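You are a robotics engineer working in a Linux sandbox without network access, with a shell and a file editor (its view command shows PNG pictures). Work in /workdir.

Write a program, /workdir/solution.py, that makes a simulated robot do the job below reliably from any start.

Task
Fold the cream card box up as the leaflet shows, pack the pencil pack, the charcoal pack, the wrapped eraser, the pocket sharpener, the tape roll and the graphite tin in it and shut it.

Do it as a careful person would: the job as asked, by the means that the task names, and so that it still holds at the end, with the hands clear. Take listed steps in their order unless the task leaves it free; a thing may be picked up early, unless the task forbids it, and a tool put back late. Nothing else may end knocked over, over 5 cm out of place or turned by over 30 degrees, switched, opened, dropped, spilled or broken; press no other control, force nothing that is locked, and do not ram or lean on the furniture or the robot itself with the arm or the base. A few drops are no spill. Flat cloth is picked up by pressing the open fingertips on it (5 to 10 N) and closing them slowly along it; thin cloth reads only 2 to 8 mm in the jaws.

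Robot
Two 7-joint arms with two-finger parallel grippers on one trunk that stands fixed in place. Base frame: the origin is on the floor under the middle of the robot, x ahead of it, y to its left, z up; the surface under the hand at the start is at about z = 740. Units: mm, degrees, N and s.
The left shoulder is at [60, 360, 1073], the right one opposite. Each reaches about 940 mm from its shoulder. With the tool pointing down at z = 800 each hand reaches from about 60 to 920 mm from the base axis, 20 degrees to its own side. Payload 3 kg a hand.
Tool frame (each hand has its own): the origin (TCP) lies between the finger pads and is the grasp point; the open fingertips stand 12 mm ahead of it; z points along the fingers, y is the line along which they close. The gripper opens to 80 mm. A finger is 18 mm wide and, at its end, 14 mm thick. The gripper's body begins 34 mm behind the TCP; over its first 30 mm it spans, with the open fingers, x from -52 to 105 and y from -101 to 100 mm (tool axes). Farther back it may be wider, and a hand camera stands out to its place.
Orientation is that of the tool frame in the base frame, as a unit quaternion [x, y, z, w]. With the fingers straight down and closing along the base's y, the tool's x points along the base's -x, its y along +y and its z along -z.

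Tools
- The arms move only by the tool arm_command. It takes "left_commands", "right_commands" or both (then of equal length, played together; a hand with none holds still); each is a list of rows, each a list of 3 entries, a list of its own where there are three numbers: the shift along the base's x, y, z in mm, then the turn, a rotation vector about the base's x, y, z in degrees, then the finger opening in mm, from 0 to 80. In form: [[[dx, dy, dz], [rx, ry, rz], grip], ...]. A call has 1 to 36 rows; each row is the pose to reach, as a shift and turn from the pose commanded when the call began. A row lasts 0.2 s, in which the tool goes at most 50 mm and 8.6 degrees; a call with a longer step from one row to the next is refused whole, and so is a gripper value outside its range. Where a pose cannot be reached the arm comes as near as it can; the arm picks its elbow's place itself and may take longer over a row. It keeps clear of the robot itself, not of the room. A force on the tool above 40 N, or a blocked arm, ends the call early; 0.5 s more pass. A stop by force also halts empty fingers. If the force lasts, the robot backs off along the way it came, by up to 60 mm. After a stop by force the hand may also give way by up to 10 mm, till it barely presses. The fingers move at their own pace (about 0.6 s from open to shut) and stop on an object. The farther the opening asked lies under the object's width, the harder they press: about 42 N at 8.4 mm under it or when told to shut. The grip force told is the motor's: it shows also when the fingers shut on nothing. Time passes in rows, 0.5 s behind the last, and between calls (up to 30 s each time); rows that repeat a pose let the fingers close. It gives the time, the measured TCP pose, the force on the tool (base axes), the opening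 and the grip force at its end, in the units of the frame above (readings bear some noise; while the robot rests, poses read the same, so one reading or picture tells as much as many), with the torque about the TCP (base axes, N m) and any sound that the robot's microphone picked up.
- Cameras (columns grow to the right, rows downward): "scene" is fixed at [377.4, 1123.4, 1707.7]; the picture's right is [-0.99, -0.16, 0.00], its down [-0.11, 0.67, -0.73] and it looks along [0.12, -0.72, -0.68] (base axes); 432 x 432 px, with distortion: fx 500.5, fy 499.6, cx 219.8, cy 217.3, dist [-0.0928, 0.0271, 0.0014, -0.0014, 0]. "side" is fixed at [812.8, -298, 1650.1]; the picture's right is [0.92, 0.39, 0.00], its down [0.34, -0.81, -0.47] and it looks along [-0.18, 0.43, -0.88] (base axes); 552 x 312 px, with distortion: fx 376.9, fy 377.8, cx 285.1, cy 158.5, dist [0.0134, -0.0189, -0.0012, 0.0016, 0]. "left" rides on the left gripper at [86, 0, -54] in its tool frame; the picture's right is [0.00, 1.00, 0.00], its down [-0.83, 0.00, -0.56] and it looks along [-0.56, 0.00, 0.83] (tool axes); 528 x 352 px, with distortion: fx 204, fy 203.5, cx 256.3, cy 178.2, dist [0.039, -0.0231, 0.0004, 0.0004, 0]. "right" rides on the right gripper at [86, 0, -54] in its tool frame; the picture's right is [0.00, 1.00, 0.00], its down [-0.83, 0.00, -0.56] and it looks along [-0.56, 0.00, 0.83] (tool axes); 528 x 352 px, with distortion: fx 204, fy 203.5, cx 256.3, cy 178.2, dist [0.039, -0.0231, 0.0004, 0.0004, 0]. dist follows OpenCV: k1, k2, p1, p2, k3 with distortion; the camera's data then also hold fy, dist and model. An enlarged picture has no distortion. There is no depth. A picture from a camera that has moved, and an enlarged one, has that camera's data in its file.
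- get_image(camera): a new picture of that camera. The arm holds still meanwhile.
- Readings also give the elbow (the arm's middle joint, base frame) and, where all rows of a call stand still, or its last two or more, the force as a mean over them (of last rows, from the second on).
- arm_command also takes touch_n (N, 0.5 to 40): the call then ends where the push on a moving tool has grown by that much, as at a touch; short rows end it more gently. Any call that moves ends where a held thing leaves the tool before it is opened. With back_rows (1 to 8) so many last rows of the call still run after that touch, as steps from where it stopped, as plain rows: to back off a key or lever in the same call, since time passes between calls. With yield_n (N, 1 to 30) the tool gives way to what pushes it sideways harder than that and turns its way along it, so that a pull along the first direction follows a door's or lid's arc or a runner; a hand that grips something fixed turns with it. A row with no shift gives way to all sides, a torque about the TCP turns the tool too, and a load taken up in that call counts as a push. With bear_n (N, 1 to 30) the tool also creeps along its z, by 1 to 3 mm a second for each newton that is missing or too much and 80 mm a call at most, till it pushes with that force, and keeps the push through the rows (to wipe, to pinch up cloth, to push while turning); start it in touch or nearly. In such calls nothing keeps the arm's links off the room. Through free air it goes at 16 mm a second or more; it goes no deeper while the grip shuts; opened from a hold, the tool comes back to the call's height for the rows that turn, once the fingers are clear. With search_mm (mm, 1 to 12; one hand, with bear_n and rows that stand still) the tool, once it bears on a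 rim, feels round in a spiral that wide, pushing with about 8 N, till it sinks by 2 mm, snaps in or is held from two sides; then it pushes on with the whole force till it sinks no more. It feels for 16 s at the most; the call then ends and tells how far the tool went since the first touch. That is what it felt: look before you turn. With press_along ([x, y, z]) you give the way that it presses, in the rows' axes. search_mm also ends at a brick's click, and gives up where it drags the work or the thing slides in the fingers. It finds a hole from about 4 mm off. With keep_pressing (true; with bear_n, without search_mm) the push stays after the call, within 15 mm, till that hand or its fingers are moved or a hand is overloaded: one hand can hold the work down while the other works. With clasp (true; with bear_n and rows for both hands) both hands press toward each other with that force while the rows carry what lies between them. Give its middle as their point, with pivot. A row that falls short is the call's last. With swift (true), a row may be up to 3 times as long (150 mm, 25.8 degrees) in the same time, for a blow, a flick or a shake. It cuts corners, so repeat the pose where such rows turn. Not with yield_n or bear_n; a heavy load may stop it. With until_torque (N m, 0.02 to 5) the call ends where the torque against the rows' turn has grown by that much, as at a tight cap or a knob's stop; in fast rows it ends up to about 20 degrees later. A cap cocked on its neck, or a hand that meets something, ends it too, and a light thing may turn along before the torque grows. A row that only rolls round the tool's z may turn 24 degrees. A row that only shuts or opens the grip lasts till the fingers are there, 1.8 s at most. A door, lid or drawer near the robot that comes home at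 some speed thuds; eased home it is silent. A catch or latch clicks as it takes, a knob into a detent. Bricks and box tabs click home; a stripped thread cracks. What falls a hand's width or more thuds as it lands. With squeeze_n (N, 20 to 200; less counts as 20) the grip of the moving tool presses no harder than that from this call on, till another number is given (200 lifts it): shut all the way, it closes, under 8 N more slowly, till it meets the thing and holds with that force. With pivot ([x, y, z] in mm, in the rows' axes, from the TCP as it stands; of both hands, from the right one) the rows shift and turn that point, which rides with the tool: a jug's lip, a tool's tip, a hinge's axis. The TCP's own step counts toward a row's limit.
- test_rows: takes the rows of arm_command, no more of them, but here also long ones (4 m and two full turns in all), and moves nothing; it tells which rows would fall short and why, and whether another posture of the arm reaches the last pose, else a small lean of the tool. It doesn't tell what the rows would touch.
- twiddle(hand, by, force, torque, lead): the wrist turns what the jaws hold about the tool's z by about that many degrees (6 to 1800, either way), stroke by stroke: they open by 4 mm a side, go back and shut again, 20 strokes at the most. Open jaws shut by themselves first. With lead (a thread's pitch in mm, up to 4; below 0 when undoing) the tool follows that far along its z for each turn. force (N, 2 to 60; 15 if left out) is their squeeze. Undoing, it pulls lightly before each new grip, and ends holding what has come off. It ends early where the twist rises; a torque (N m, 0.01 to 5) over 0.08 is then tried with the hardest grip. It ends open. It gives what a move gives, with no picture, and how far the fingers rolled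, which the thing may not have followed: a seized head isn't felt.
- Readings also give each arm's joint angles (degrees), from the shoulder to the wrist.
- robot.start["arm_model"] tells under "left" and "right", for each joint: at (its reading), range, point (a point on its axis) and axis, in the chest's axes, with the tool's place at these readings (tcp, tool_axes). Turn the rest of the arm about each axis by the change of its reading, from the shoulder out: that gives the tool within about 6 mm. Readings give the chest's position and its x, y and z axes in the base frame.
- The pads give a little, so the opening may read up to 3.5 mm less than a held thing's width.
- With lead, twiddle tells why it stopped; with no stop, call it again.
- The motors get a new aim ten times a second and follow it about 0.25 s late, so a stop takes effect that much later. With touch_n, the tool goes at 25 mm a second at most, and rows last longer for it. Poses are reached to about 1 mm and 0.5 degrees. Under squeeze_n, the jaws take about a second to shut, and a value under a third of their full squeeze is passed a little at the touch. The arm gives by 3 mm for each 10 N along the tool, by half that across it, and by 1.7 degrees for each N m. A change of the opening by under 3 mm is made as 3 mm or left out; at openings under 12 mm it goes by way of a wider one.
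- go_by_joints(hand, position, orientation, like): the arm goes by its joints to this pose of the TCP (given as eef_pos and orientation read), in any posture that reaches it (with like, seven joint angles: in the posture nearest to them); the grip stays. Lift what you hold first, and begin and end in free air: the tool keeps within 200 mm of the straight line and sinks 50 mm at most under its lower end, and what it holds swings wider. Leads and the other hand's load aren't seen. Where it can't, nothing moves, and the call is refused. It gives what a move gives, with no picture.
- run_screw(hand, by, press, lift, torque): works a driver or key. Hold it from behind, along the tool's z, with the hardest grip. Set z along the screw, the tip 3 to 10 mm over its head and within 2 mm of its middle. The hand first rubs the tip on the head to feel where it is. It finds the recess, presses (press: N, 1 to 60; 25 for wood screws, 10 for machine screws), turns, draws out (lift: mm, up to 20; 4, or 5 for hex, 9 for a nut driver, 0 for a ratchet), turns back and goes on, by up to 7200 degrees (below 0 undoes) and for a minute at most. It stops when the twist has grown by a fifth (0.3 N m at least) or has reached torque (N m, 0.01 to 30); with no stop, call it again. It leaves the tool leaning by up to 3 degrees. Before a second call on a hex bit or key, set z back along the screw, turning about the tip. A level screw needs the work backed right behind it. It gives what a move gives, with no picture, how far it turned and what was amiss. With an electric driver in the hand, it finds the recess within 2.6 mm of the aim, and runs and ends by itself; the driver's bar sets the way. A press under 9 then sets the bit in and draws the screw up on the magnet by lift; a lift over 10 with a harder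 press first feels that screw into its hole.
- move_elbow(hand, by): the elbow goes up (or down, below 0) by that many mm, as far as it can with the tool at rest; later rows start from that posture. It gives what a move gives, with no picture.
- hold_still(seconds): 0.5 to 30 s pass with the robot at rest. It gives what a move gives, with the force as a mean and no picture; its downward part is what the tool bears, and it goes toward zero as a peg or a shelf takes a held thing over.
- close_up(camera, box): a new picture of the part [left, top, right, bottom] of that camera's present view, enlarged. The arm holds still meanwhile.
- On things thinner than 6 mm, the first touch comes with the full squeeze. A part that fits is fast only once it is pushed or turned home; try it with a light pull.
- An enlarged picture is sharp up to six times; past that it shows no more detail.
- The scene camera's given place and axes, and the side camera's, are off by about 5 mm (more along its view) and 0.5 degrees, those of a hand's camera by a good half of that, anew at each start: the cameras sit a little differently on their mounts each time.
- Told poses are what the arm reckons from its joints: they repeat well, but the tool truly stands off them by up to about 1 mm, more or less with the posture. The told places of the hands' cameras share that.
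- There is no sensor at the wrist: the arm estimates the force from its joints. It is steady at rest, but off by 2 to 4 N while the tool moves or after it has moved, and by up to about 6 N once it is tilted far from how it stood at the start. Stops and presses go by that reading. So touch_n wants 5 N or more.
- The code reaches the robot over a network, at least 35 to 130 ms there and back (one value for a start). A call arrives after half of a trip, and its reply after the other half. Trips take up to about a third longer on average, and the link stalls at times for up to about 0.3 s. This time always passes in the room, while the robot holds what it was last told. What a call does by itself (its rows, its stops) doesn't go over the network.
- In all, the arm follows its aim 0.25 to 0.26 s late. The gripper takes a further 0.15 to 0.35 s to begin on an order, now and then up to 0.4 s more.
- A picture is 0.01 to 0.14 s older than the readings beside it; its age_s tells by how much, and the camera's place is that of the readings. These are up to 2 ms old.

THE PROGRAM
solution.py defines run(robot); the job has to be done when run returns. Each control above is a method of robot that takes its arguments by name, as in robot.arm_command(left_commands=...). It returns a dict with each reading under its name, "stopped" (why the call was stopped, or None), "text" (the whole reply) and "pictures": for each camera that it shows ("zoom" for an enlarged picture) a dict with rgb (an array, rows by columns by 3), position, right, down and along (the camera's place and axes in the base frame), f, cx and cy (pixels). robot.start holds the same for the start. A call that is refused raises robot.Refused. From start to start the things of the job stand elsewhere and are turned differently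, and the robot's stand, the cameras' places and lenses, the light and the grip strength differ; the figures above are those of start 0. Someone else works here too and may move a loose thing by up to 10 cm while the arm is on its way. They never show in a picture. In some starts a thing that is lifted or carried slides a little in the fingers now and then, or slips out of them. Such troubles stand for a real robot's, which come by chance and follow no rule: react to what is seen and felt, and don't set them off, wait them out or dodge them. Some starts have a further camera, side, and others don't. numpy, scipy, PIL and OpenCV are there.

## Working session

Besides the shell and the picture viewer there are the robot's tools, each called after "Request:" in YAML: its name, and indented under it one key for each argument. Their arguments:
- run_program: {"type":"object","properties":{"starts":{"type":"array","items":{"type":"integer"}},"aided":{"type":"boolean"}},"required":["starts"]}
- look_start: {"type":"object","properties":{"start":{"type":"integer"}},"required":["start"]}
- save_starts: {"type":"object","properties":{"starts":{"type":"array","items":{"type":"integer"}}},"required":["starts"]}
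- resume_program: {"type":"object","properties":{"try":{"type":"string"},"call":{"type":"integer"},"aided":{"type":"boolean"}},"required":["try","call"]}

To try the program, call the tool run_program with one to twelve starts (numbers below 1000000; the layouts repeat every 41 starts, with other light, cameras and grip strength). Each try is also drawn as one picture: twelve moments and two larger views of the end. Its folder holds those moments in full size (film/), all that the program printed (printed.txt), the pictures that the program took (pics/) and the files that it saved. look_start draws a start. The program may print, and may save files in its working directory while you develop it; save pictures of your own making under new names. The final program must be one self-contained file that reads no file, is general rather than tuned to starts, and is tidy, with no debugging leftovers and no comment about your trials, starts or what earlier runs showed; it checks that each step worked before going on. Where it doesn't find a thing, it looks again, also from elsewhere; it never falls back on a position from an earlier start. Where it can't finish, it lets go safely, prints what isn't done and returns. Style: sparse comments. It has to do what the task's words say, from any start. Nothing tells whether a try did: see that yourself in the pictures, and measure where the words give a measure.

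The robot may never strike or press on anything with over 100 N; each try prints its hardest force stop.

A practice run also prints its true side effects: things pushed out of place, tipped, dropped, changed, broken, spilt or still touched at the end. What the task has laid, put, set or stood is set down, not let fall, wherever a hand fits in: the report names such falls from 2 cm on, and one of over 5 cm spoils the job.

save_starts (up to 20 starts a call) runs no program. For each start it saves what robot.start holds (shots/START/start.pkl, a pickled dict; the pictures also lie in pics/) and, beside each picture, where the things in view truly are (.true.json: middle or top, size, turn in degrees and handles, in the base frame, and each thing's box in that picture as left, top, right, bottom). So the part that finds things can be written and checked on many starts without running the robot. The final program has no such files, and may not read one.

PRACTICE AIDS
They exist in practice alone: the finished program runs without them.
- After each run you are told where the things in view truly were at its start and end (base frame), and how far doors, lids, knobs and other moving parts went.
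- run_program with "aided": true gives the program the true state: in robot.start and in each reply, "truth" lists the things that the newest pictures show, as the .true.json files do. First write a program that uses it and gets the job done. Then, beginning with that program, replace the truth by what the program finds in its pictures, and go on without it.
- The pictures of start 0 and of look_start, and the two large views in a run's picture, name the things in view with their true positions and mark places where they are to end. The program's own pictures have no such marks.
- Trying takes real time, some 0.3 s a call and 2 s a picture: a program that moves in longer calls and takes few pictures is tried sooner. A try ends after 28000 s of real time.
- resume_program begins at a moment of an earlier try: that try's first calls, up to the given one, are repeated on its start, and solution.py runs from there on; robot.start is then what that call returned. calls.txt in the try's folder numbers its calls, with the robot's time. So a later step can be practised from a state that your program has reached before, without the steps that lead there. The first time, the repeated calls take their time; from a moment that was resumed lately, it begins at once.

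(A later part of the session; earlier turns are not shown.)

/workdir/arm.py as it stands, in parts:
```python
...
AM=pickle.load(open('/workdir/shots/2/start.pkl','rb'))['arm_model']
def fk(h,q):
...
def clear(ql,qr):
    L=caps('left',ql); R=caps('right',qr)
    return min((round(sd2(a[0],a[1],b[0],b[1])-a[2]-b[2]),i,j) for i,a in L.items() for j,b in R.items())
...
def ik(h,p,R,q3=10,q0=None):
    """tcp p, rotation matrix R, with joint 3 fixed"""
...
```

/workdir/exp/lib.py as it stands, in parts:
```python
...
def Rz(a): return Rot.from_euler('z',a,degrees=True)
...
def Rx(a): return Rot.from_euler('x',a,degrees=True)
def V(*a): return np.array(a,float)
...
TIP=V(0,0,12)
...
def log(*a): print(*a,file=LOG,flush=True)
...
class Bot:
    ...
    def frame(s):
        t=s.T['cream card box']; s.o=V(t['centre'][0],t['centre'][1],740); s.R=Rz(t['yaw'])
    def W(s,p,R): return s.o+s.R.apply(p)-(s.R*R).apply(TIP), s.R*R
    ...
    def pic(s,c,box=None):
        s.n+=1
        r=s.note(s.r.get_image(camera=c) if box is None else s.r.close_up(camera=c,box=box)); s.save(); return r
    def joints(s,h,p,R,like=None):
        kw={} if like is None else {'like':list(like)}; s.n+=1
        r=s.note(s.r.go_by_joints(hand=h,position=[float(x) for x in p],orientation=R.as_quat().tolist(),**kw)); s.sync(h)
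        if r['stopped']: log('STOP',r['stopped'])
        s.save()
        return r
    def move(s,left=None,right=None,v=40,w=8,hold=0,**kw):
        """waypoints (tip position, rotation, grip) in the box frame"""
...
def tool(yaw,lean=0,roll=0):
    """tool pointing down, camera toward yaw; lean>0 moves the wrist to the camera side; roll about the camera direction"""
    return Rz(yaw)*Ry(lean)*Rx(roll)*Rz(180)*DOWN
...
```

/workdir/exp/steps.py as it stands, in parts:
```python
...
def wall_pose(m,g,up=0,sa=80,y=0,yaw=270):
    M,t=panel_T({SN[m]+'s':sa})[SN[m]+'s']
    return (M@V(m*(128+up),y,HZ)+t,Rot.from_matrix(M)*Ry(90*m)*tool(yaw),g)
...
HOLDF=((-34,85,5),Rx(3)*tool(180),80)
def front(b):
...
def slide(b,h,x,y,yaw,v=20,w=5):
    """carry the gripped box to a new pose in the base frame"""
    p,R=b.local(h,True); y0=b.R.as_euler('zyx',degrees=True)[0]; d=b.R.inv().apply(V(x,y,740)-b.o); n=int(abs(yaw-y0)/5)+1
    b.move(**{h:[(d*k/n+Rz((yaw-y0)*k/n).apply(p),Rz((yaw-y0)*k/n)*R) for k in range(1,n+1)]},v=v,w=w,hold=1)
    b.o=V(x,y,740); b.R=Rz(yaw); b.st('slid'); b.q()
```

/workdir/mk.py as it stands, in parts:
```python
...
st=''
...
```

```bash
cd /workdir && cat exp/lib.py && cat exp/model.py
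```

```text
import numpy as np, cv2, pickle, base64, json
from scipy.spatial.transform import Rotation as Rot, Slerp
np.set_printoptions(precision=1,suppress=True,linewidth=200)
DOWN=Rot.from_quat([0,1,0,0])
def Rz(a): return Rot.from_euler('z',a,degrees=True)
def Ry(a): return Rot.from_euler('y',a,degrees=True)
def Rx(a): return Rot.from_euler('x',a,degrees=True)
def V(*a): return np.array(a,float)
sin=lambda a: np.sin(np.radians(a)); cos=lambda a: np.cos(np.radians(a))
TIP=V(0,0,12)
LOG=open('log.txt','w')
REP=open('replies.txt','w')
def log(*a): print(*a,file=LOG,flush=True)
SHORT={'right side':'Rs','left side':'Ls','right front ear':'RF','left front ear':'LF','right back ear':'RB','left back ear':'LB','front wall':'fw','wall top':'wt','inner wall':'iw','back wall':'bw','lid':'lid','left lid wing':'Lw','right lid wing':'Rw','lid flap':'flap'}
class Bot:
    def __init__(s,robot):
        s.r=robot; s.last=robot.start; s.cmd={}; s.grip={}; s.T={}; s.strict=True; s.n=0; s.now={}
        s.o=V(0,0,740); s.R=Rz(0)
        s.note(s.last)
        for h in ('left','right'):
            s.sync(h); s.grip[h]=float(np.clip(round(s.last[h+'_grip_width']),0,80))
            if s.grip[h]<4: s.grip[h]=0.0
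        s.mem={}; s.states={}
        if STATE: s.__dict__.update(pickle.loads(base64.b64decode(STATE)))
    def save(s):
        s.states[s.n]=pickle.dumps({k:getattr(s,k) for k in ('cmd','grip','n','o','R','mem','T')})
        pickle.dump(s.states,open('states.pkl','wb'))
    def pose(s,h): return np.array(s.last[h+'_eef_pos']),Rot.from_quat(s.last[h+'_orientation'])
    def sync(s,h): s.cmd[h]=s.pose(h)
    def note(s,r):
        if 'left_eef_pos' in r: s.last=r
        print(json.dumps({'n':getattr(s,'n',0),**{k:v for k,v in r.items() if k not in('pictures','arm_model')}},default=str),file=REP,flush=True)
        s.now={}
        for t in (r.get('truth') or []):
            s.T[t['name']]=t
            if 'now' in t: s.now[SHORT[t['name'][15:]]]=t['now']
        return r
    def frame(s):
        t=s.T['cream card box']; s.o=V(t['centre'][0],t['centre'][1],740); s.R=Rz(t['yaw'])
    def W(s,p,R): return s.o+s.R.apply(p)-(s.R*R).apply(TIP), s.R*R
    def local(s,h,cmd=False):
        p,R=s.cmd[h] if cmd else s.pose(h)
        return s.R.inv().apply(p+R.apply(TIP)-s.o), s.R.inv()*R
    def F(s,h): return s.R.inv().apply(s.last.get(h+'_mean force') or s.last[h+'_wrist_force'])
    def st(s,tag=''):
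        t=s.T['cream card box']; c=s.R.inv().apply(V(*t['centre'])-s.o)
        log(f"{s.n:3d} {tag:10s} L{s.local('left')[0]}{s.F('left')} R{s.local('right')[0]}{s.F('right')} box{c}{t['yaw']-s.R.as_euler('zyx',degrees=True)[0]:.0f}/{t['tilt']}",' '.join(f'{k}={v:.1f}' for k,v in s.now.items() if abs(v)>0.15))
    def err(s,h): return np.round((s.local(h)[1]*s.local(h,True)[1].inv()).as_rotvec(degrees=True),1)
    def q(s): log('     q',*[str(np.round(s.last[h+k]).astype(int).tolist()) for h in ('left','right') for k in ('_joint angles','_elbow')])
    def pic(s,c,box=None):
        s.n+=1
        r=s.note(s.r.get_image(camera=c) if box is None else s.r.close_up(camera=c,box=box)); s.save(); return r
    def joints(s,h,p,R,like=None):
        kw={} if like is None else {'like':list(like)}; s.n+=1
        r=s.note(s.r.go_by_joints(hand=h,position=[float(x) for x in p],orientation=R.as_quat().tolist(),**kw)); s.sync(h)
        if r['stopped']: log('STOP',r['stopped'])
        s.save()
        return r
    def move(s,left=None,right=None,v=40,w=8,hold=0,**kw):
        """waypoints (tip position, rotation, grip) in the box frame"""
        paths={h:(p if isinstance(p,list) else [p]) for h,p in (('left',left),('right',right)) if p is not None}
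        N=max(len(p) for p in paths.values()); rows={h:[] for h in paths}
        cur={h:(*s.local(h,True),s.grip[h]) for h in paths}
        for i in range(N):
            nxt={}
            for h,p in paths.items():
                q=p[min(i,len(p)-1)]; nxt[h]=(V(*q[0]) if q[0] is not None else cur[h][0],q[1] if len(q)>1 and q[1] is not None else cur[h][1],q[2] if len(q)>2 else cur[h][2])
            n=int(max(1,*[np.ceil(max(np.linalg.norm(nxt[h][0]-cur[h][0])/v,np.degrees((nxt[h][1]*cur[h][1].inv()).magnitude())/w)-1e-6) for h in paths]))
            for h in paths:
                rv=(nxt[h][1]*cur[h][1].inv()).as_rotvec()
                for k in range(1,n+1):
                    rows[h].append((*s.W(cur[h][0]+(nxt[h][0]-cur[h][0])*k/n,Rot.from_rotvec(rv*k/n)*cur[h][1]),nxt[h][2]))
            cur=nxt
        for h in rows: rows[h]+= [rows[h][-1]]*hold
        M=len(next(iter(rows.values())))
        for i in range(0,M,36):
            a={}
            for h in rows:
                p0,R0=s.cmd[h]
                a[h+'_commands']=[[(p-p0).tolist(),(R*R0.inv()).as_rotvec(degrees=True).tolist(),float(g)] for p,R,g in rows[h][i:i+36]]
            s.n+=1; r=s.note(s.r.arm_command(**a,**kw))
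            for h in rows:
                e=rows[h][i:i+36][-1]; s.cmd[h]=e[:2]; s.grip[h]=e[2]
            extra=[l for l in r['text'].split('\n') if not l.startswith(('time_s','left_','right_','chest','left joints','right joints','stops so far'))]
            if extra: log('   >>',' | '.join(extra)[:400])
            if r['stopped'] or 'out of reach' in r['text']:
                for h in rows: s.sync(h)
                s.save()
                if s.strict and not kw.get('touch_n'): s.st('halt'); s.q(); s.pic('scene'); raise SystemError('halt')
                break
            s.save()
        return r
def tool(yaw,lean=0,roll=0):
    """tool pointing down, camera toward yaw; lean>0 moves the wrist to the camera side; roll about the camera direction"""
    return Rz(yaw)*Ry(lean)*Rx(roll)*Rz(180)*DOWN
def test(b,**poses):
    a={}
    for h,ps in poses.items():
        p0,R0=b.cmd[h]; a[h+'_commands']=[]
        for q in ps:
            p,R=b.W(V(*q[0]),q[1]); a[h+'_commands'].append([(p-p0).tolist(),(R*R0.inv()).as_rotvec(degrees=True).tolist(),q[2]])
    return b.r.test_rows(**a)
from scipy.spatial import ConvexHull
TH=2.6; HZ=1.3
def _mir(p): return [(-x,y) for x,y in p]
def _sym(p): return p+_mir(p)[::-1]
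# name: parent, pivot(x,y), axis(x,y), outline
PAN={'base':(None,(0,0),(1,0),_sym([(101.5,-76.5),(101.5,76.5)])),
 'fw':('base',(0,-76.5),(-1,0),_sym([(102.5,-76.5),(102.5,-123.6)])),
 'wt':('fw',(0,-123.6),(-1,0),_sym([(98.5,-123.6),(98.5,-130.3)])),
 'iw':('wt',(0,-130.3),(-1,0),_sym([(98.5,-130.3),(96,-174.5),(73,-177.3)])),
 'bw':('base',(0,76.5),(1,0),_sym([(102,76.5),(102,123.6)])),
 'lid':('bw',(0,123.6),(1,0),_sym([(97.5,123.6),(97.5,266.8)])),
 'flap':('lid',(0,266.8),(1,0),_sym([(92,266.8),(81,305.5)]))}
for S,m in (('R',1),('L',-1)):
    f=(lambda p:p) if m>0 else _mir
    PAN[S+'s']=('base',(101.5*m,0),(0,-m),f([(101.5,-73.2),(148.5,-73.2),(148.5,73.2),(101.5,73.2)]))
    PAN[S+'F']=(S+'s',(125*m,-73.2),(-1,0),f([(104.5,-73.2),(147,-73.2),(147,-112),(138,-132),(104.5,-132)]))
    PAN[S+'B']=(S+'s',(125*m,73.2),(1,0),f([(104.5,73.2),(147,73.2),(147,108),(137,127),(104.5,127)]))
    PAN[S+'w']=('lid',(96.8*m,195),(0,-m),f([(96.8,130),(104,131.5),(113,136),(122,146),(136,172),(136,245),(98,260),(96.8,260)]))
def panel_T(ang):
    T={}
    for k,(par,pv,ax,_) in PAN.items():
        if par is None: T[k]=(np.eye(3),np.zeros(3)); continue
        R=Rot.from_rotvec(V(*ax,0)*ang.get(k,0),degrees=True).as_matrix(); c=V(*pv,HZ)
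        Rp,tp=T[par]; T[k]=(Rp@R,Rp@(c-R@c)+tp)
    return T
class Hull:
    def __init__(s,pts,step=2.5):
        pts=np.array(pts,float); h=ConvexHull(pts); s.eq=np.unique(np.round(h.equations,5),axis=0); s.v=pts[h.vertices]
        on=np.abs(s.v@s.eq[:,:3].T+s.eq[:,3])<1e-2; s.e=[(i,j) for i in range(len(s.v)) for j in range(i) if (on[i]&on[j]).sum()>=2]
        s.s=np.vstack([np.linspace(s.v[i],s.v[j],int(np.linalg.norm(s.v[i]-s.v[j])/step)+2) for i,j in s.e])
        s.c=s.v.mean(0); s.r=np.linalg.norm(s.v-s.c,axis=1).max()
    def sd(s,P): return (P@s.eq[:,:3].T+s.eq[:,3]).max(1)
def _box(x,y,z): return [(a,b,c) for a in x for b in y for c in z]
PH={k:Hull([(x,y,z) for x,y in v[3] for z in (0,TH)]) for k,v in PAN.items()}
# hand parts, origin at the finger tips (tool z=12)
FING=[Hull(_box((-9,9),(0,m*14.3),(0,-19))+_box((-10.5,10.5),(m*1,m*25.5),(-35,-46))) for m in (1,-1)]
HP={'body':Hull(_box((-14,14),(-92,92),(-46,))+_box((-21,21),(-102,102),(-56,-122))+_box((-31,31),(-31,31),(-115,))),
    'cam':Hull([(x,y,z-12) for y in (-17,17) for x,z in ((87,-46),(107,-69),(88,-83),(69,-59))]),
    'strut':Hull([(x,y,z-12) for y in (-8,8) for x,z in ((78,-66),(82,-75),(25,-88),(28,-98))]),
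    'dummy':Hull(_box((-52,-27),(-17,17),(-57,-97))),
    'wrist':Hull([(45*cos(a),45*sin(a),z) for a in range(0,360,30) for z in (-127,-290)],6),
    'pilot':Hull(_box((-25,25),(0,-97),(-130,-170)),5),'cable':Hull(_box((-7,7),(40,108),(-100,-142)),5)}
def hand_parts(p,R,g):
    M=R.as_matrix(); p=V(*p)
    out={k:(h,M,p) for k,h in HP.items()}
    out['f+']=(FING[0],M,p+M[:,1]*g/2); out['f-']=(FING[1],M,p-M[:,1]*g/2)
    return out
def box_parts(ang): return {k:(PH[k],*t) for k,t in panel_T(ang).items()}
def dist(A,B,far=30):
    (a,Ra,ta),(b,Rb,tb)=A,B
    d=np.linalg.norm(Ra@a.c+ta-Rb@b.c-tb)-a.r-b.r
    if d>far: return d
    return min(b.sd((a.s@Ra.T+ta-tb)@Rb).min(),a.sd((b.s@Rb.T+tb-ta)@Ra).min())
def near(A,B,lim=6):
    return {(i,j):round(float(d),1) for i,x in A.items() for j,y in B.items() if (d:=dist(x,y,lim))<lim}
def low(A,lim=6): return {(i,'table'):round(float(z),1) for i,(h,R,t) in A.items() if (z:=(h.v@R.T+t)[:,2].min())<lim}
def report(ang,L=None,R=None,lim=5):
    B=box_parts(ang); o={}; H={n:hand_parts(*q) for n,q in (('L',L),('R',R)) if q}
    for n,h in H.items(): o.update({n+':'+i+'/'+j:d for (i,j),d in {**near(h,B,lim),**low(h,lim)}.items()})
    if len(H)==2: o.update({'LR:'+i+'/'+j:d for (i,j),d in near(H['L'],H['R'],lim+5).items()})
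    return ' '.join(f'{k}={v}' for k,v in o.items())
def draw(ang,L=None,R=None,view=(-60,25),sc=1.2,size=480,centre=(0,0,60)):
    az,el=view; f=-V(cos(el)*cos(az),cos(el)*sin(az),sin(el)); rt=V(-sin(az),cos(az),0); up=np.cross(rt,f)
    im=np.full((size,size,3),255,np.uint8); items=[(v,(0,90,170)) for v in box_parts(ang).values()]
    for q,c in ((L,(200,60,0)),(R,(0,140,0))):
        if q: items+=[(v,c) for v in hand_parts(*q).values()]
    for (h,M,t),c in items:
        P=h.v@M.T+t-centre; uv=np.stack([P@rt,-P@up],1)*sc+size/2
        for i,j in h.e: cv2.line(im,tuple((uv[i]*8).astype(int)),tuple((uv[j]*8).astype(int)),c,1,cv2.LINE_AA,3)
    return im
```

```bash
cd /workdir && cat exp/steps.py && cat exp/e5.py && cat exp/e6.py && cat mk.py && cat arm.py && cat off.py last.sh
```

```text
HAND={-1:'left',1:'right'}; SN={-1:'L',1:'R'}
FPTS={1:Hull(FING[0].v,0.7).s,-1:Hull(FING[1].v,0.7).s}
def meet(ang,panel,p,d,R,g,f,push=0):
    """slide the hand from p along d till finger f touches the panel"""
    M,t=panel_T(ang)[panel]; d=V(*d)/np.linalg.norm(d)
    q=(R.apply(FPTS[f]+V(0,f*g/2,0))+p-t)@M; e=d@M
    s=((0 if e[2]>0 else TH)-q[:,2])/e[2]; hit=q[:,:2]+s[:,None]*e[:2]
    eq=ConvexHull(np.array(PAN[panel][3])).equations
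    ok=(hit@eq[:,:2].T+eq[:,2]).max(1)<0
    return V(*p)+d*(s[ok].min()+push)
def spot(ang,panel,x,y,z=0):
    M,t=panel_T(ang)[panel]; return M@V(x,y,z)+t
def mv(b,m,work=None,hold_=None,**kw):
    return b.move(**{HAND[m]:work,HAND[-m]:hold_},**kw)

def press(b,h,p,R,g,force,push=(0,0)):
    """set the fingertips on the card at p and press"""
    b.move(**{h:(V(*p)+V(0,0,14),R,g)},hold=2); f0=b.F(h)
    q=V(*p)+V(0,0,2.6-force/3.5)
    for i in range(3):
        b.move(**{h:(q,)},v=4,hold=2); f=b.F(h)-f0+V(*push,0)
        if abs(f[2]-force)<3 and np.hypot(*f[:2])<3: break
        q=q+V(f[0]/4,f[1]/4,(f[2]-force)/2.5)
    b.st('press')
def lift(b,h,hinge,u,L,Rg,pre,top,t=2.5):
    """hinge: point on the hinge, u: outward unit vector"""
    tilt=Rot.from_rotvec(np.cross(V(0,0,1),u)*t,degrees=True); R=tilt*Rg
    P=lambda r,z:(V(*hinge)+u*r+V(0,0,z)-tilt.apply(u*40),R,80)
    b.move(**{h:P(L+8,12)},hold=2); f0=b.F(h)
    b.move(**{h:[P(L+6,2),P(L+3,-1)]},v=4,hold=2); b.st('table'); log('     err',b.err(h))
    r=L-pre/3.2
    for i in range(3):
        b.move(**{h:P(r,-1)},v=2,hold=2); f=(b.F(h)-f0)@u; b.st('pre'); log('     err',b.err(h),round(r-L,1))
        if f>pre-1.5: break
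        r-=(pre-f)/2.5
    b.move(**{h:[P((r-k/7)*cos(top*k/10),-1+(r+1)*sin(top*k/10)) for k in range(1,11)]},v=3,hold=2); b.st('lifted'); log('     err',b.err(h))
    ok=(b.F(h)-f0)@u>5
    b.move(**{h:[P(L+5,L*sin(top)*.8),P(L+10,L*sin(top)+40)]},v=6); b.st('rel')
    return ok
def side(b,m):
    out=90-90*m; S=SN[m]+'s'; w,h=HAND[m],HAND[-m]
    mv(b,m,((m*120,0,150),tool(270),80),((-55*m,0,150),tool(180-out,10),60)); b.pic(w)
    press(b,h,(-55*m,0,1.5),tool(180-out,10),60,30,(7*m,0))
    for i in range(3):
        if lift(b,w,(m*101.5,0,0),V(m,0,0),47,tool(270),15+2*i,40): break
    mv(b,m,[((m*175,0,70),tool(out),0),((m*170,0,30),tool(out,20))])
    mv(b,m,None,((-55*m,0,15),),v=10); press(b,h,(-20*m,0,1.5),tool(180-out,10),60,18)
    R=tool(out,20); Z=lambda a: max(4,min(47*sin(a)-13,29))
    Q=lambda a,push:(meet({S:a},S,V(m*200,0,Z(a)),(-m,0,0),R,0,1,push),R,0)
    mv(b,m,((m*166,0,4),R,0),v=8,hold=1)
    mv(b,m,[Q(a,1.5) for a in range(14,129,6)],v=5,hold=25); b.st('over')
    mv(b,m,[Q(a,-1) for a in range(128,55,-12)]+[((m*140,0,70),)],v=8); b.st('rel')
    mv(b,m,((m*140,0,150),tool(270),80),((-55*m,0,150),))
def ear(b,m,e,top=152,hold=5,r=46,sa=82):
    """e=-1 front, +1 back"""
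    S=SN[m]+'s'; E=SN[m]+('F' if e<0 else 'B')
    def Q(a,g,up=0,sa=sa):
        M,t=panel_T({S:sa,E:a})[E]
        return (M@V(m*(128+up),e*(73.2+r),HZ)+t,Rot.from_matrix(M)*Ry(90*m)*tool(-90*e),g)
    b.move(**{HAND[m]:(V(m*120,e*115,130),tool(-90*e+(0 if e>0 else 0)),40)})
    b.move(**{HAND[m]:[Q(0,40,50,78),Q(0,40,0,78)]},v=20)
    b.move(**{HAND[m]:Q(0,0,0,78)},hold=3); b.st('grip')
    for A in ((15,30,45),(60,75,90),(105,120,135),(145,top)):
        b.move(**{HAND[m]:[Q(a,0) for a in A]},w=7.5,hold=1+(hold if A[-1]==top else 0)); b.st(f'{E}{A[-1]}')
    b.move(**{HAND[m]:[Q(a,0) for a in (135,120,105,88)]},w=8,hold=1); b.st('back')
    b.move(**{HAND[m]:Q(88,30)},hold=3); b.move(**{HAND[m]:Q(88,30,70)},v=20); b.st('rel')

def wall_pose(m,g,up=0,sa=80,y=0,yaw=270):
    M,t=panel_T({SN[m]+'s':sa})[SN[m]+'s']
    return (M@V(m*(128+up),y,HZ)+t,Rot.from_matrix(M)*Ry(90*m)*tool(yaw),g)
def ears(b,m,**kw):
    out=90-90*m; h=HAND[-m]
    mv(b,m,((m*135,0,150),tool(270),80),wall_pose(-m,50,100)); b.pic(HAND[m]); b.q()
    b.move(**{h:wall_pose(-m,50)},v=20); b.move(**{h:wall_pose(-m,0)},hold=3); b.st('held')
    for e in (1,-1):
        if e<0: mv(b,m,((m*135,0,130),tool(out),40)); b.q()
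        ear(b,m,e,**kw)
    mv(b,m,((m*135,0,150),tool(out)),wall_pose(-m,50),hold=2); b.move(**{h:wall_pose(-m,50,100)},v=25); b.st('ears'); b.q()

def front_path(x=28,g=42):
    R=tool(0); out=[]
    for a in range(12,91,6):
        ang={'fw':a,'wt':7,'iw':7}; z=max(4,spot(ang,'iw',0,-174.5)[2]-13)
        out.append((ang,(meet(ang,'iw',V(x,-260,z),(0,1,0),R,g,-1,1),R,g)))
    for th in range(20,161,10):
        ang={'fw':90,'wt':th/2,'iw':th/2}; n=panel_T(ang)['iw'][0][:,2]
        corner=spot(ang,'iw',x,-161)
        if th>100: g=min(g,round(corner[1]+79+np.interp(th,(110,150),(4,-1))))
        k=np.interp(th,(60,90),(14,0))
        p=meet(ang,'iw',corner-V(0,g/2+k,0)-25*n,n,R,g,-1,1)
        out.append((ang,(p,R,g)))
    return out
HOLDF=((-34,85,5),Rx(3)*tool(180),80)
def front(b):
    b.move(right=((0,-150,150),tool(0),80),left=((-34,85,150),HOLDF[1],80)); b.pic('right'); b.q()
    press(b,'left',(-34,85,2.8),HOLDF[1],80,28,(0,-6))
    for i in range(3):
        if lift(b,'right',(0,-76.5,0),V(0,-1,0),98,tool(0),12+2*i,36): break
    P=front_path()
    b.move(right=[((0,-150,110),),((28,-220,110),tool(0),42),((28,-220,8),)],v=25,hold=1); b.st('low'); b.q()
    for i in range(0,len(P),3):
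        b.move(right=[q for a,q in P[i:i+3]],v=5,hold=1); a=P[i:i+3][-1][0]; b.st(f"{a['fw']}/{a['wt']*2:.0f}")
    b.move(right=((28,-73.2,21),None,14),v=3,hold=3); b.st('14')
    b.move(right=(None,None,0),hold=5); b.st('shut'); log(b.last['right_grip_width'])
    b.move(right=(None,None,40),hold=3); b.st('open')
    b.move(right=((28,-73,150),),left=((-34,85,150),),v=25); b.st('up')

def slide(b,h,x,y,yaw,v=20,w=5):
    """carry the gripped box to a new pose in the base frame"""
    p,R=b.local(h,True); y0=b.R.as_euler('zyx',degrees=True)[0]; d=b.R.inv().apply(V(x,y,740)-b.o); n=int(abs(yaw-y0)/5)+1
    b.move(**{h:[(d*k/n+Rz((yaw-y0)*k/n).apply(p),Rz((yaw-y0)*k/n)*R) for k in range(1,n+1)]},v=v,w=w,hold=1)
    b.o=V(x,y,740); b.R=Rz(yaw); b.st('slid'); b.q()
def run(robot):
    b=Bot(robot); b.frame()
    side(b,-1); b.frame()
    side(b,1); b.frame()
    ears(b,-1); b.frame()
    ears(b,1); b.frame()
    b.move(left=((-150,0,220),tool(180),80),right=((150,0,220),tool(0),80)); b.pic('left'); b.pic('right'); b.pic('scene'); b.st('end')
def run(robot):
    b=Bot(robot); b.frame()
    b.move(left=((-130,0,130),tool(180),50),right=((250,-60,200),tool(300),80))
    b.move(left=[wall_pose(-1,50,100,yaw=90),wall_pose(-1,50,yaw=90)],v=25); b.move(left=wall_pose(-1,0,yaw=90),hold=3); b.st('held')
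    slide(b,'left',540,260,-93); slide(b,'left',520,270,0)
    b.move(left=wall_pose(-1,50,yaw=90),hold=2); b.move(left=wall_pose(-1,50,100,yaw=90),v=25); b.st('free'); b.frame()
    front(b)
    b.move(left=((0,120,200),tool(90),80),right=((0,-120,200),tool(270),80)); b.pic('left'); b.pic('right'); b.pic('scene'); b.st('end')
"""mk.py exp [try call]: build solution.py from exp/lib.py, exp/model.py and exp/<exp>.py"""
import sys,pickle,base64,glob
st=''
if len(sys.argv)>2:
    d=glob.glob(f'runs/{sys.argv[2]}*')[0]
    st=base64.b64encode(pickle.load(open(d+'/states.pkl','rb'))[int(sys.argv[3])]).decode()
open('solution.py','w').write(f'STATE={st!r}\n'+''.join(open(f'exp/{n}.py').read() for n in ['lib','model']+sys.argv[1].split(',')))
import numpy as np,pickle,json
from scipy.spatial.transform import Rotation as Rot
np.set_printoptions(precision=0,suppress=True,linewidth=200)
AM=pickle.load(open('/workdir/shots/2/start.pkl','rb'))['arm_model']
def fk(h,q):
    m=AM[h]; R=np.eye(3); t=np.zeros(3); P=[]; A=[]
    for i in range(7):
        p=np.array(m['point'][i]); a=np.array(m['axis'][i])
        P.append(R@p+t); A.append(R@a)
        r=Rot.from_rotvec(a*(q[i]-m['at'][i]),degrees=True).as_matrix()
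        t=t+R@(p-r@p); R=R@r
    P.append(R@np.array(m['tcp'])+t)
    return np.array(P)+[0,0,1073],np.array(A)
def segd(a,b,c,d):
    s=np.linspace(0,1,25)[:,None]; return np.linalg.norm((a+(b-a)*s)[:,None]-(c+(d-c)*s)[None],axis=2).min()
def gap(ql,qr):
    L=fk('left',ql)[0]; R=fk('right',qr)[0]; S={'fore':(3,4),'wr':(5,6),'hand':(6,7)}
    return {i+'/'+j:round(segd(L[a],L[b],R[c],R[d])) for i,(a,b) in S.items() for j,(c,d) in S.items()}
def caps(h,q):
    P,A=fk(h,q); n=A[5]*(-1 if h=='left' else 1); f=A[4]*np.sign(A[4]@(P[4]-P[3])); z=(P[7]-P[6])/100
    return {'bulge':(P[5]-n*10,P[5]+n*80,52),'slim':(P[5]+n*85,P[5]+n*60-f*190,38),'fore':(P[5]-f*200,P[5]-f*390,62),
            'col':(P[6]-z*150,P[6]-z*20,47),'neck':(P[5],P[6]-z*107,50)}
def sd2(a,b,c,d):
    s=np.linspace(0,1,9)[:,None]; p=a+(b-a)*s; t=np.clip((p-c)@(d-c)/((d-c)@(d-c)),0,1)[:,None]
    return np.linalg.norm(p-c-t*(d-c),axis=1).min()
def clear(ql,qr):
    L=caps('left',ql); R=caps('right',qr)
    return min((round(sd2(a[0],a[1],b[0],b[1])-a[2]-b[2]),i,j) for i,a in L.items() for j,b in R.items())
def fkR(h,q):
    m=AM[h]; R=np.eye(3)
    for i in range(7): R=R@Rot.from_rotvec(np.array(m['axis'][i])*(q[i]-m['at'][i]),degrees=True).as_matrix()
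    return R@np.array(m['tool_axes']).T
def ik(h,p,R,q3=10,q0=None):
    """tcp p, rotation matrix R, with joint 3 fixed"""
    q=np.array(q0 if q0 is not None else [15,25,q3,115,0,45,0],float); q[2]=q3; idx=[0,1,3,4,5,6]
    for i in range(60):
        P,A=fk(h,q); e=np.r_[p-P[7],200*Rot.from_matrix(R@fkR(h,q).T).as_rotvec()]
        if np.linalg.norm(e)<.3: q[6]=(q[6]+225)%360-225; return q
        J=np.array([np.r_[np.cross(A[k],P[7]-P[k]),200*A[k]] for k in idx]).T
        d=np.degrees(J.T@np.linalg.solve(J@J.T+100*np.eye(6),e)); q[idx]+=d*min(1,15/np.abs(d).max())
    return None
"""offline import of the experiment library"""
import sys
STATE=''
for n in ['lib','model','steps']:
    exec(open(f'/workdir/exp/{n}.py').read().replace("open('log.txt','w')","sys.stdout").replace("open('replies.txt','w')","None"))
R=$(ls -d /workdir/runs/* | tail -1); echo $R; cat $R/log.txt; tail -${1:-3} $R/printed.txt
```

```bash
cd /workdir && sh last.sh | tail -30 && python3 - <<'E'
from arm import *
import off
from off import tool,Rz,V,TIP,Rx
o=V(520,270,740)
for q3 in (0,15,30,45):
    R=Rx(3)*tool(180); ql=ik('left',o+V(-34,85,3)-R.apply(TIP),R.as_matrix(),q3)
    R=tool(0)
    for y in (-140,-60):
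        qr=ik('right',o+V(28,y,3)-R.apply(TIP),R.as_matrix(),q3,[40,40,q3,100,0,45,0])
        print(q3,y,ql,qr,clear(ql,qr),fk('left',ql)[0][3],fk('right',qr)[0][3])
print(AM['left']['range'],AM['right']['range'])
E
```

```text
/workdir/runs/028_start2
109 held       L[-106.2    0.2   28.1][1.1 0.7 2.8] R[250.4 -60.1 200.2][-0.4  0.9 -1. ] box[0. 0. 1.]0/0 Ls=79.8 LB=81.4 LF=81.3 Lw=0.2
110 slid       L[-105.7   -0.    28. ][1.7 1.1 3.3] R[353.3 -54.7 200.2][-0.3  0.9 -1.2] box[ 1.1 -0.9  1. ]0/0 Ls=79.4 LB=81.4 LF=81.3 Lw=0.2
     q [-28, 26, 23, 138, 0, 19, -190] [260, 429, 1322] [27, 0, 7, 138, 0, 42, 7] [128, -315, 1389]
111 slid       L[-106.7   -0.2   28.2][0.8 0.2 4.1] R[ -53.1 -360.1  200.2][ 1.9  0.7 -1.2] box[-1.  0.  2.]0/0 Ls=79.7 LB=81.4 LF=81.2 Lw=0.2
     q [13, 18, 15, 160, 55, -11, -118] [224, 300, 1349] [27, 0, 7, 138, 0, 42, 7] [128, -315, 1389]
113 free       L[-123.3   -0.7  125.9][ 0.8  0.6 -0.2] R[ -52.7 -359.9  200. ][ 1.3 -0.1 -0.1] box[-1.  0.  2.]0/0 Ls=71.9 LF=81.2 LB=81.4
     q [98, 34, -91, 148, 48, 45, -32] [117, 174, 1336] [24, 34, 26, 100, -19, 51, -122] [264, -232, 1293]
119 press      L[-34.2  84.6   3.8][-2.1  5.  28.4] R[  -0.6 -150.6  150.6][ 0.   0.1 -1.7] box[0. 0. 1.]0/0 LB=81.4 Ls=71.9 RB=81.2 Lw=0.2
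   >> right hand out of reach, approached as far as the arm can: row 2 (row 2: the arm would meet the other arm; short by 27.0 mm and 0.0 degrees)
120 halt       L[-34.2  84.6   3.8][-1.1  5.2 28. ] R[  -0.3 -148.   109.3][1.9 0.8 0.2] box[ 0. -1.  1.]0/0 LB=81.4 Ls=71.9 RB=81.2
     q [31, 26, -21, 146, 42, 12, -30] [255, 278, 1322] [24, 38, 25, 100, -20, 46, -122] [277, -225, 1276]
    if s.strict and not kw.get('touch_n'): s.st('halt'); s.q(); s.pic('scene'); raise SystemError('halt')
                                                                                ^^^^^^^^^^^^^^^^^^^^^^^^^
SystemError: halt
0 -140 [ -1.6  23.5   0.  147.7 -19.    9.2  17.1] [  45.1   51.     0.    89.9    0.    39.1 -134.9] (73, 'bulge', 'bulge') [ 261.7  365.6 1329.8] [ 269.9 -149.2 1207.9]
0 -60 [ -1.6  23.5   0.  147.7 -19.    9.2  17.1] [  49.4   61.8    0.    68.9    0.    49.3 -130.6] (7, 'bulge', 'bulge') [ 261.7  365.6 1329.8] [ 266.4 -118.8 1149.8]
15 -140 [-21.1  25.2  15.  145.3 -43.6  13.6  35.2] [  32.1   52.4   15.    89.4  -18.4   40.6 -124.4] (122, 'neck', 'neck') [ 260.4  414.5 1325.1] [ 301.9 -182.9 1202.7]
15 -60 [-21.1  25.2  15.  145.3 -43.6  13.6  35.2] [  39.2   63.1   15.    68.5  -17.4   50.6 -122.6] (47, 'neck', 'neck') [ 260.4  414.5 1325.1] [ 292.8 -142.6 1145.1]
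30 -140 [-38.3  29.   30.  143.2 -59.   19.9  45.8] [  20.    56.8   30.    88.1  -36.2   45.1 -115.1] (122, 'neck', 'neck') [ 254.8  461.2 1314.8] [ 331.2 -217.5 1186.2]
30 -60 [-38.3  29.   30.  143.2 -59.   19.9  45.8] [  29.8   66.9   30.    67.4  -34.5   54.2 -115.6] (47, 'neck', 'neck') [ 254.8  461.2 1314.8] [ 316.2 -166.  1131.3]
45 -140 [-54.6  36.3  45.  141.5 -71.5  29.3  52.9] [   9.3   64.3   45.    86.6  -53.6   52.4 -107.6] (122, 'neck', 'neck') [ 243.   517.1 1293.2] [ 356.5 -252.1 1157.4]
45 -60 [-54.6  36.3  45.  141.5 -71.5  29.3  52.9] [  21.8   73.1   45.    66.   -51.3   60.  -110. ] (47, 'neck', 'neck') [ 243.   517.1 1293.2] [ 334.9 -187.4 1109.2]
[[-164.0, 164.0], [-99.0, 99.0], [-164.0, 164.0], [6.0, 174.0], [-164.0, 164.0], [-33.0, 179.0], [-209.0, 119.0]] [[-164.0, 164.0], [-99.0, 99.0], [-164.0, 164.0], [6.0, 174.0], [-164.0, 164.0], [-33.0, 179.0], [-209.0, 119.0]]
```

```bash
cd /workdir && python3 - <<'E'
import pickle,json
AM=pickle.load(open('/workdir/shots/2/start.pkl','rb'))['arm_model']
src='AM='+json.dumps(AM)+'''
def fk(h,q):
    m=AM[h]; R=np.eye(3); t=np.zeros(3); P=[]; A=[]
    for i in range(7):
        p=np.array(m['point'][i]); a=np.array(m['axis'][i])
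        P.append(R@p+t); A.append(R@a)
        r=Rot.from_rotvec(a*(q[i]-m['at'][i]),degrees=True).as_matrix()
        t=t+R@(p-r@p); R=R@r
    P.append(R@np.array(m['tcp'])+t)
    return np.array(P)+[0,0,1073],np.array(A),R@np.array(m['tool_axes']).T
def ik(h,p,R,q3=20):
    m=1 if h=='left' else -1
    q=V(np.degrees(np.arctan2(m*p[1]-360,p[0]-60))-q3,40,q3,110,0,45,0); idx=[0,1,3,4,5,6]
    for i in range(80):
        P,A,M=fk(h,q); e=np.r_[p-P[7],200*Rot.from_matrix(R.as_matrix()@M.T).as_rotvec()]
        if np.linalg.norm(e)<.3: q[6]=(q[6]+225)%360-225; return q
        J=np.array([np.r_[np.cross(A[k],P[7]-P[k]),200*A[k]] for k in idx]).T
        d=np.degrees(J.T@np.linalg.solve(J@J.T+100*np.eye(6),e)); q[idx]+=d*min(1,15/np.abs(d).max())
def reset(b,h,q,q3=20):
    p,R=b.W(V(*q[0]),q[1]); like=ik(h,p,R,q3); log('     like',like)
    b.joints(h,p,R,like); b.move(**{h:q}); b.q()
'''
open('exp/kin.py','w').write(src)
E
sed -i "s/for n in \['lib','model'\]+/for n in ['lib','model','kin']+/" mk.py
sed -i "s/for n in \['lib','model','steps'\]/for n in ['lib','model','kin','steps']/" off.py
python3 - <<'E'
s=open('/workdir/exp/steps.py').read()
s=s.replace("""    b.move(right=((0,-150,150),tool(0),80),left=((-34,85,150),HOLDF[1],80)); b.pic('right'); b.q()
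""","""    reset(b,'left',((-34,85,150),HOLDF[1],80),15); reset(b,'right',((0,-150,150),tool(0),80)); b.pic('right')
""")
open('/workdir/exp/steps.py','w').write(s)
E
cat > exp/e6.py <<'E'
def run(robot):
    b=Bot(robot); b.frame()
    b.move(left=((-130,0,130),tool(180),50),right=((250,-60,200),tool(300),80))
    b.move(left=[wall_pose(-1,50,100,yaw=90),wall_pose(-1,50,yaw=90)],v=25); b.move(left=wall_pose(-1,0,yaw=90),hold=3); b.st('held')
    slide(b,'left',580,250,-93); slide(b,'left',580,250,-15)
    b.move(left=wall_pose(-1,50,yaw=90),hold=2); b.move(left=wall_pose(-1,50,100,yaw=90),v=25); b.st('free'); b.frame()
    front(b)
    b.move(left=((0,120,200),tool(90),80),right=((0,-120,200),tool(270),80)); b.pic('left'); b.pic('right'); b.pic('scene'); b.st('end')
E
python3 mk.py steps,e6 025 106; python3 -c "
from off import *
o=V(580,250,740)
for h,p,R,q3 in (('left',(-34,85,150),Rx(3)*tool(180),15),('right',(0,-150,150),tool(0),20)):
    R=Rz(-15)*R; print(ik(h,o+Rz(-15).apply(p)-R.apply(TIP),R,q3))
"
```

```text
Traceback (most recent call last):
  File "<string>", line 2, in <module>
    from off import *
  File "/workdir/off.py", line 5, in <module>
    exec(open(f'/workdir/exp/{n}.py').read().replace("open('log.txt','w')","sys.stdout").replace("open('replies.txt','w')","None"))
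    ~~~~^^^^^^^^^^^^^^^^^^^^^^^^^^^^^^^^^^^^^^^^^^^^^^^^^^^^^^^^^^^^^^^^^^^^^^^^^^^^^^^^^^^^^^^^^^^^^^^^^^^^^^^^^^^^^^^^^^^^^^^^^^^
  File "<string>", line 1, in <module>
NameError: name 'false' is not defined. Did you mean: 'False'?
```

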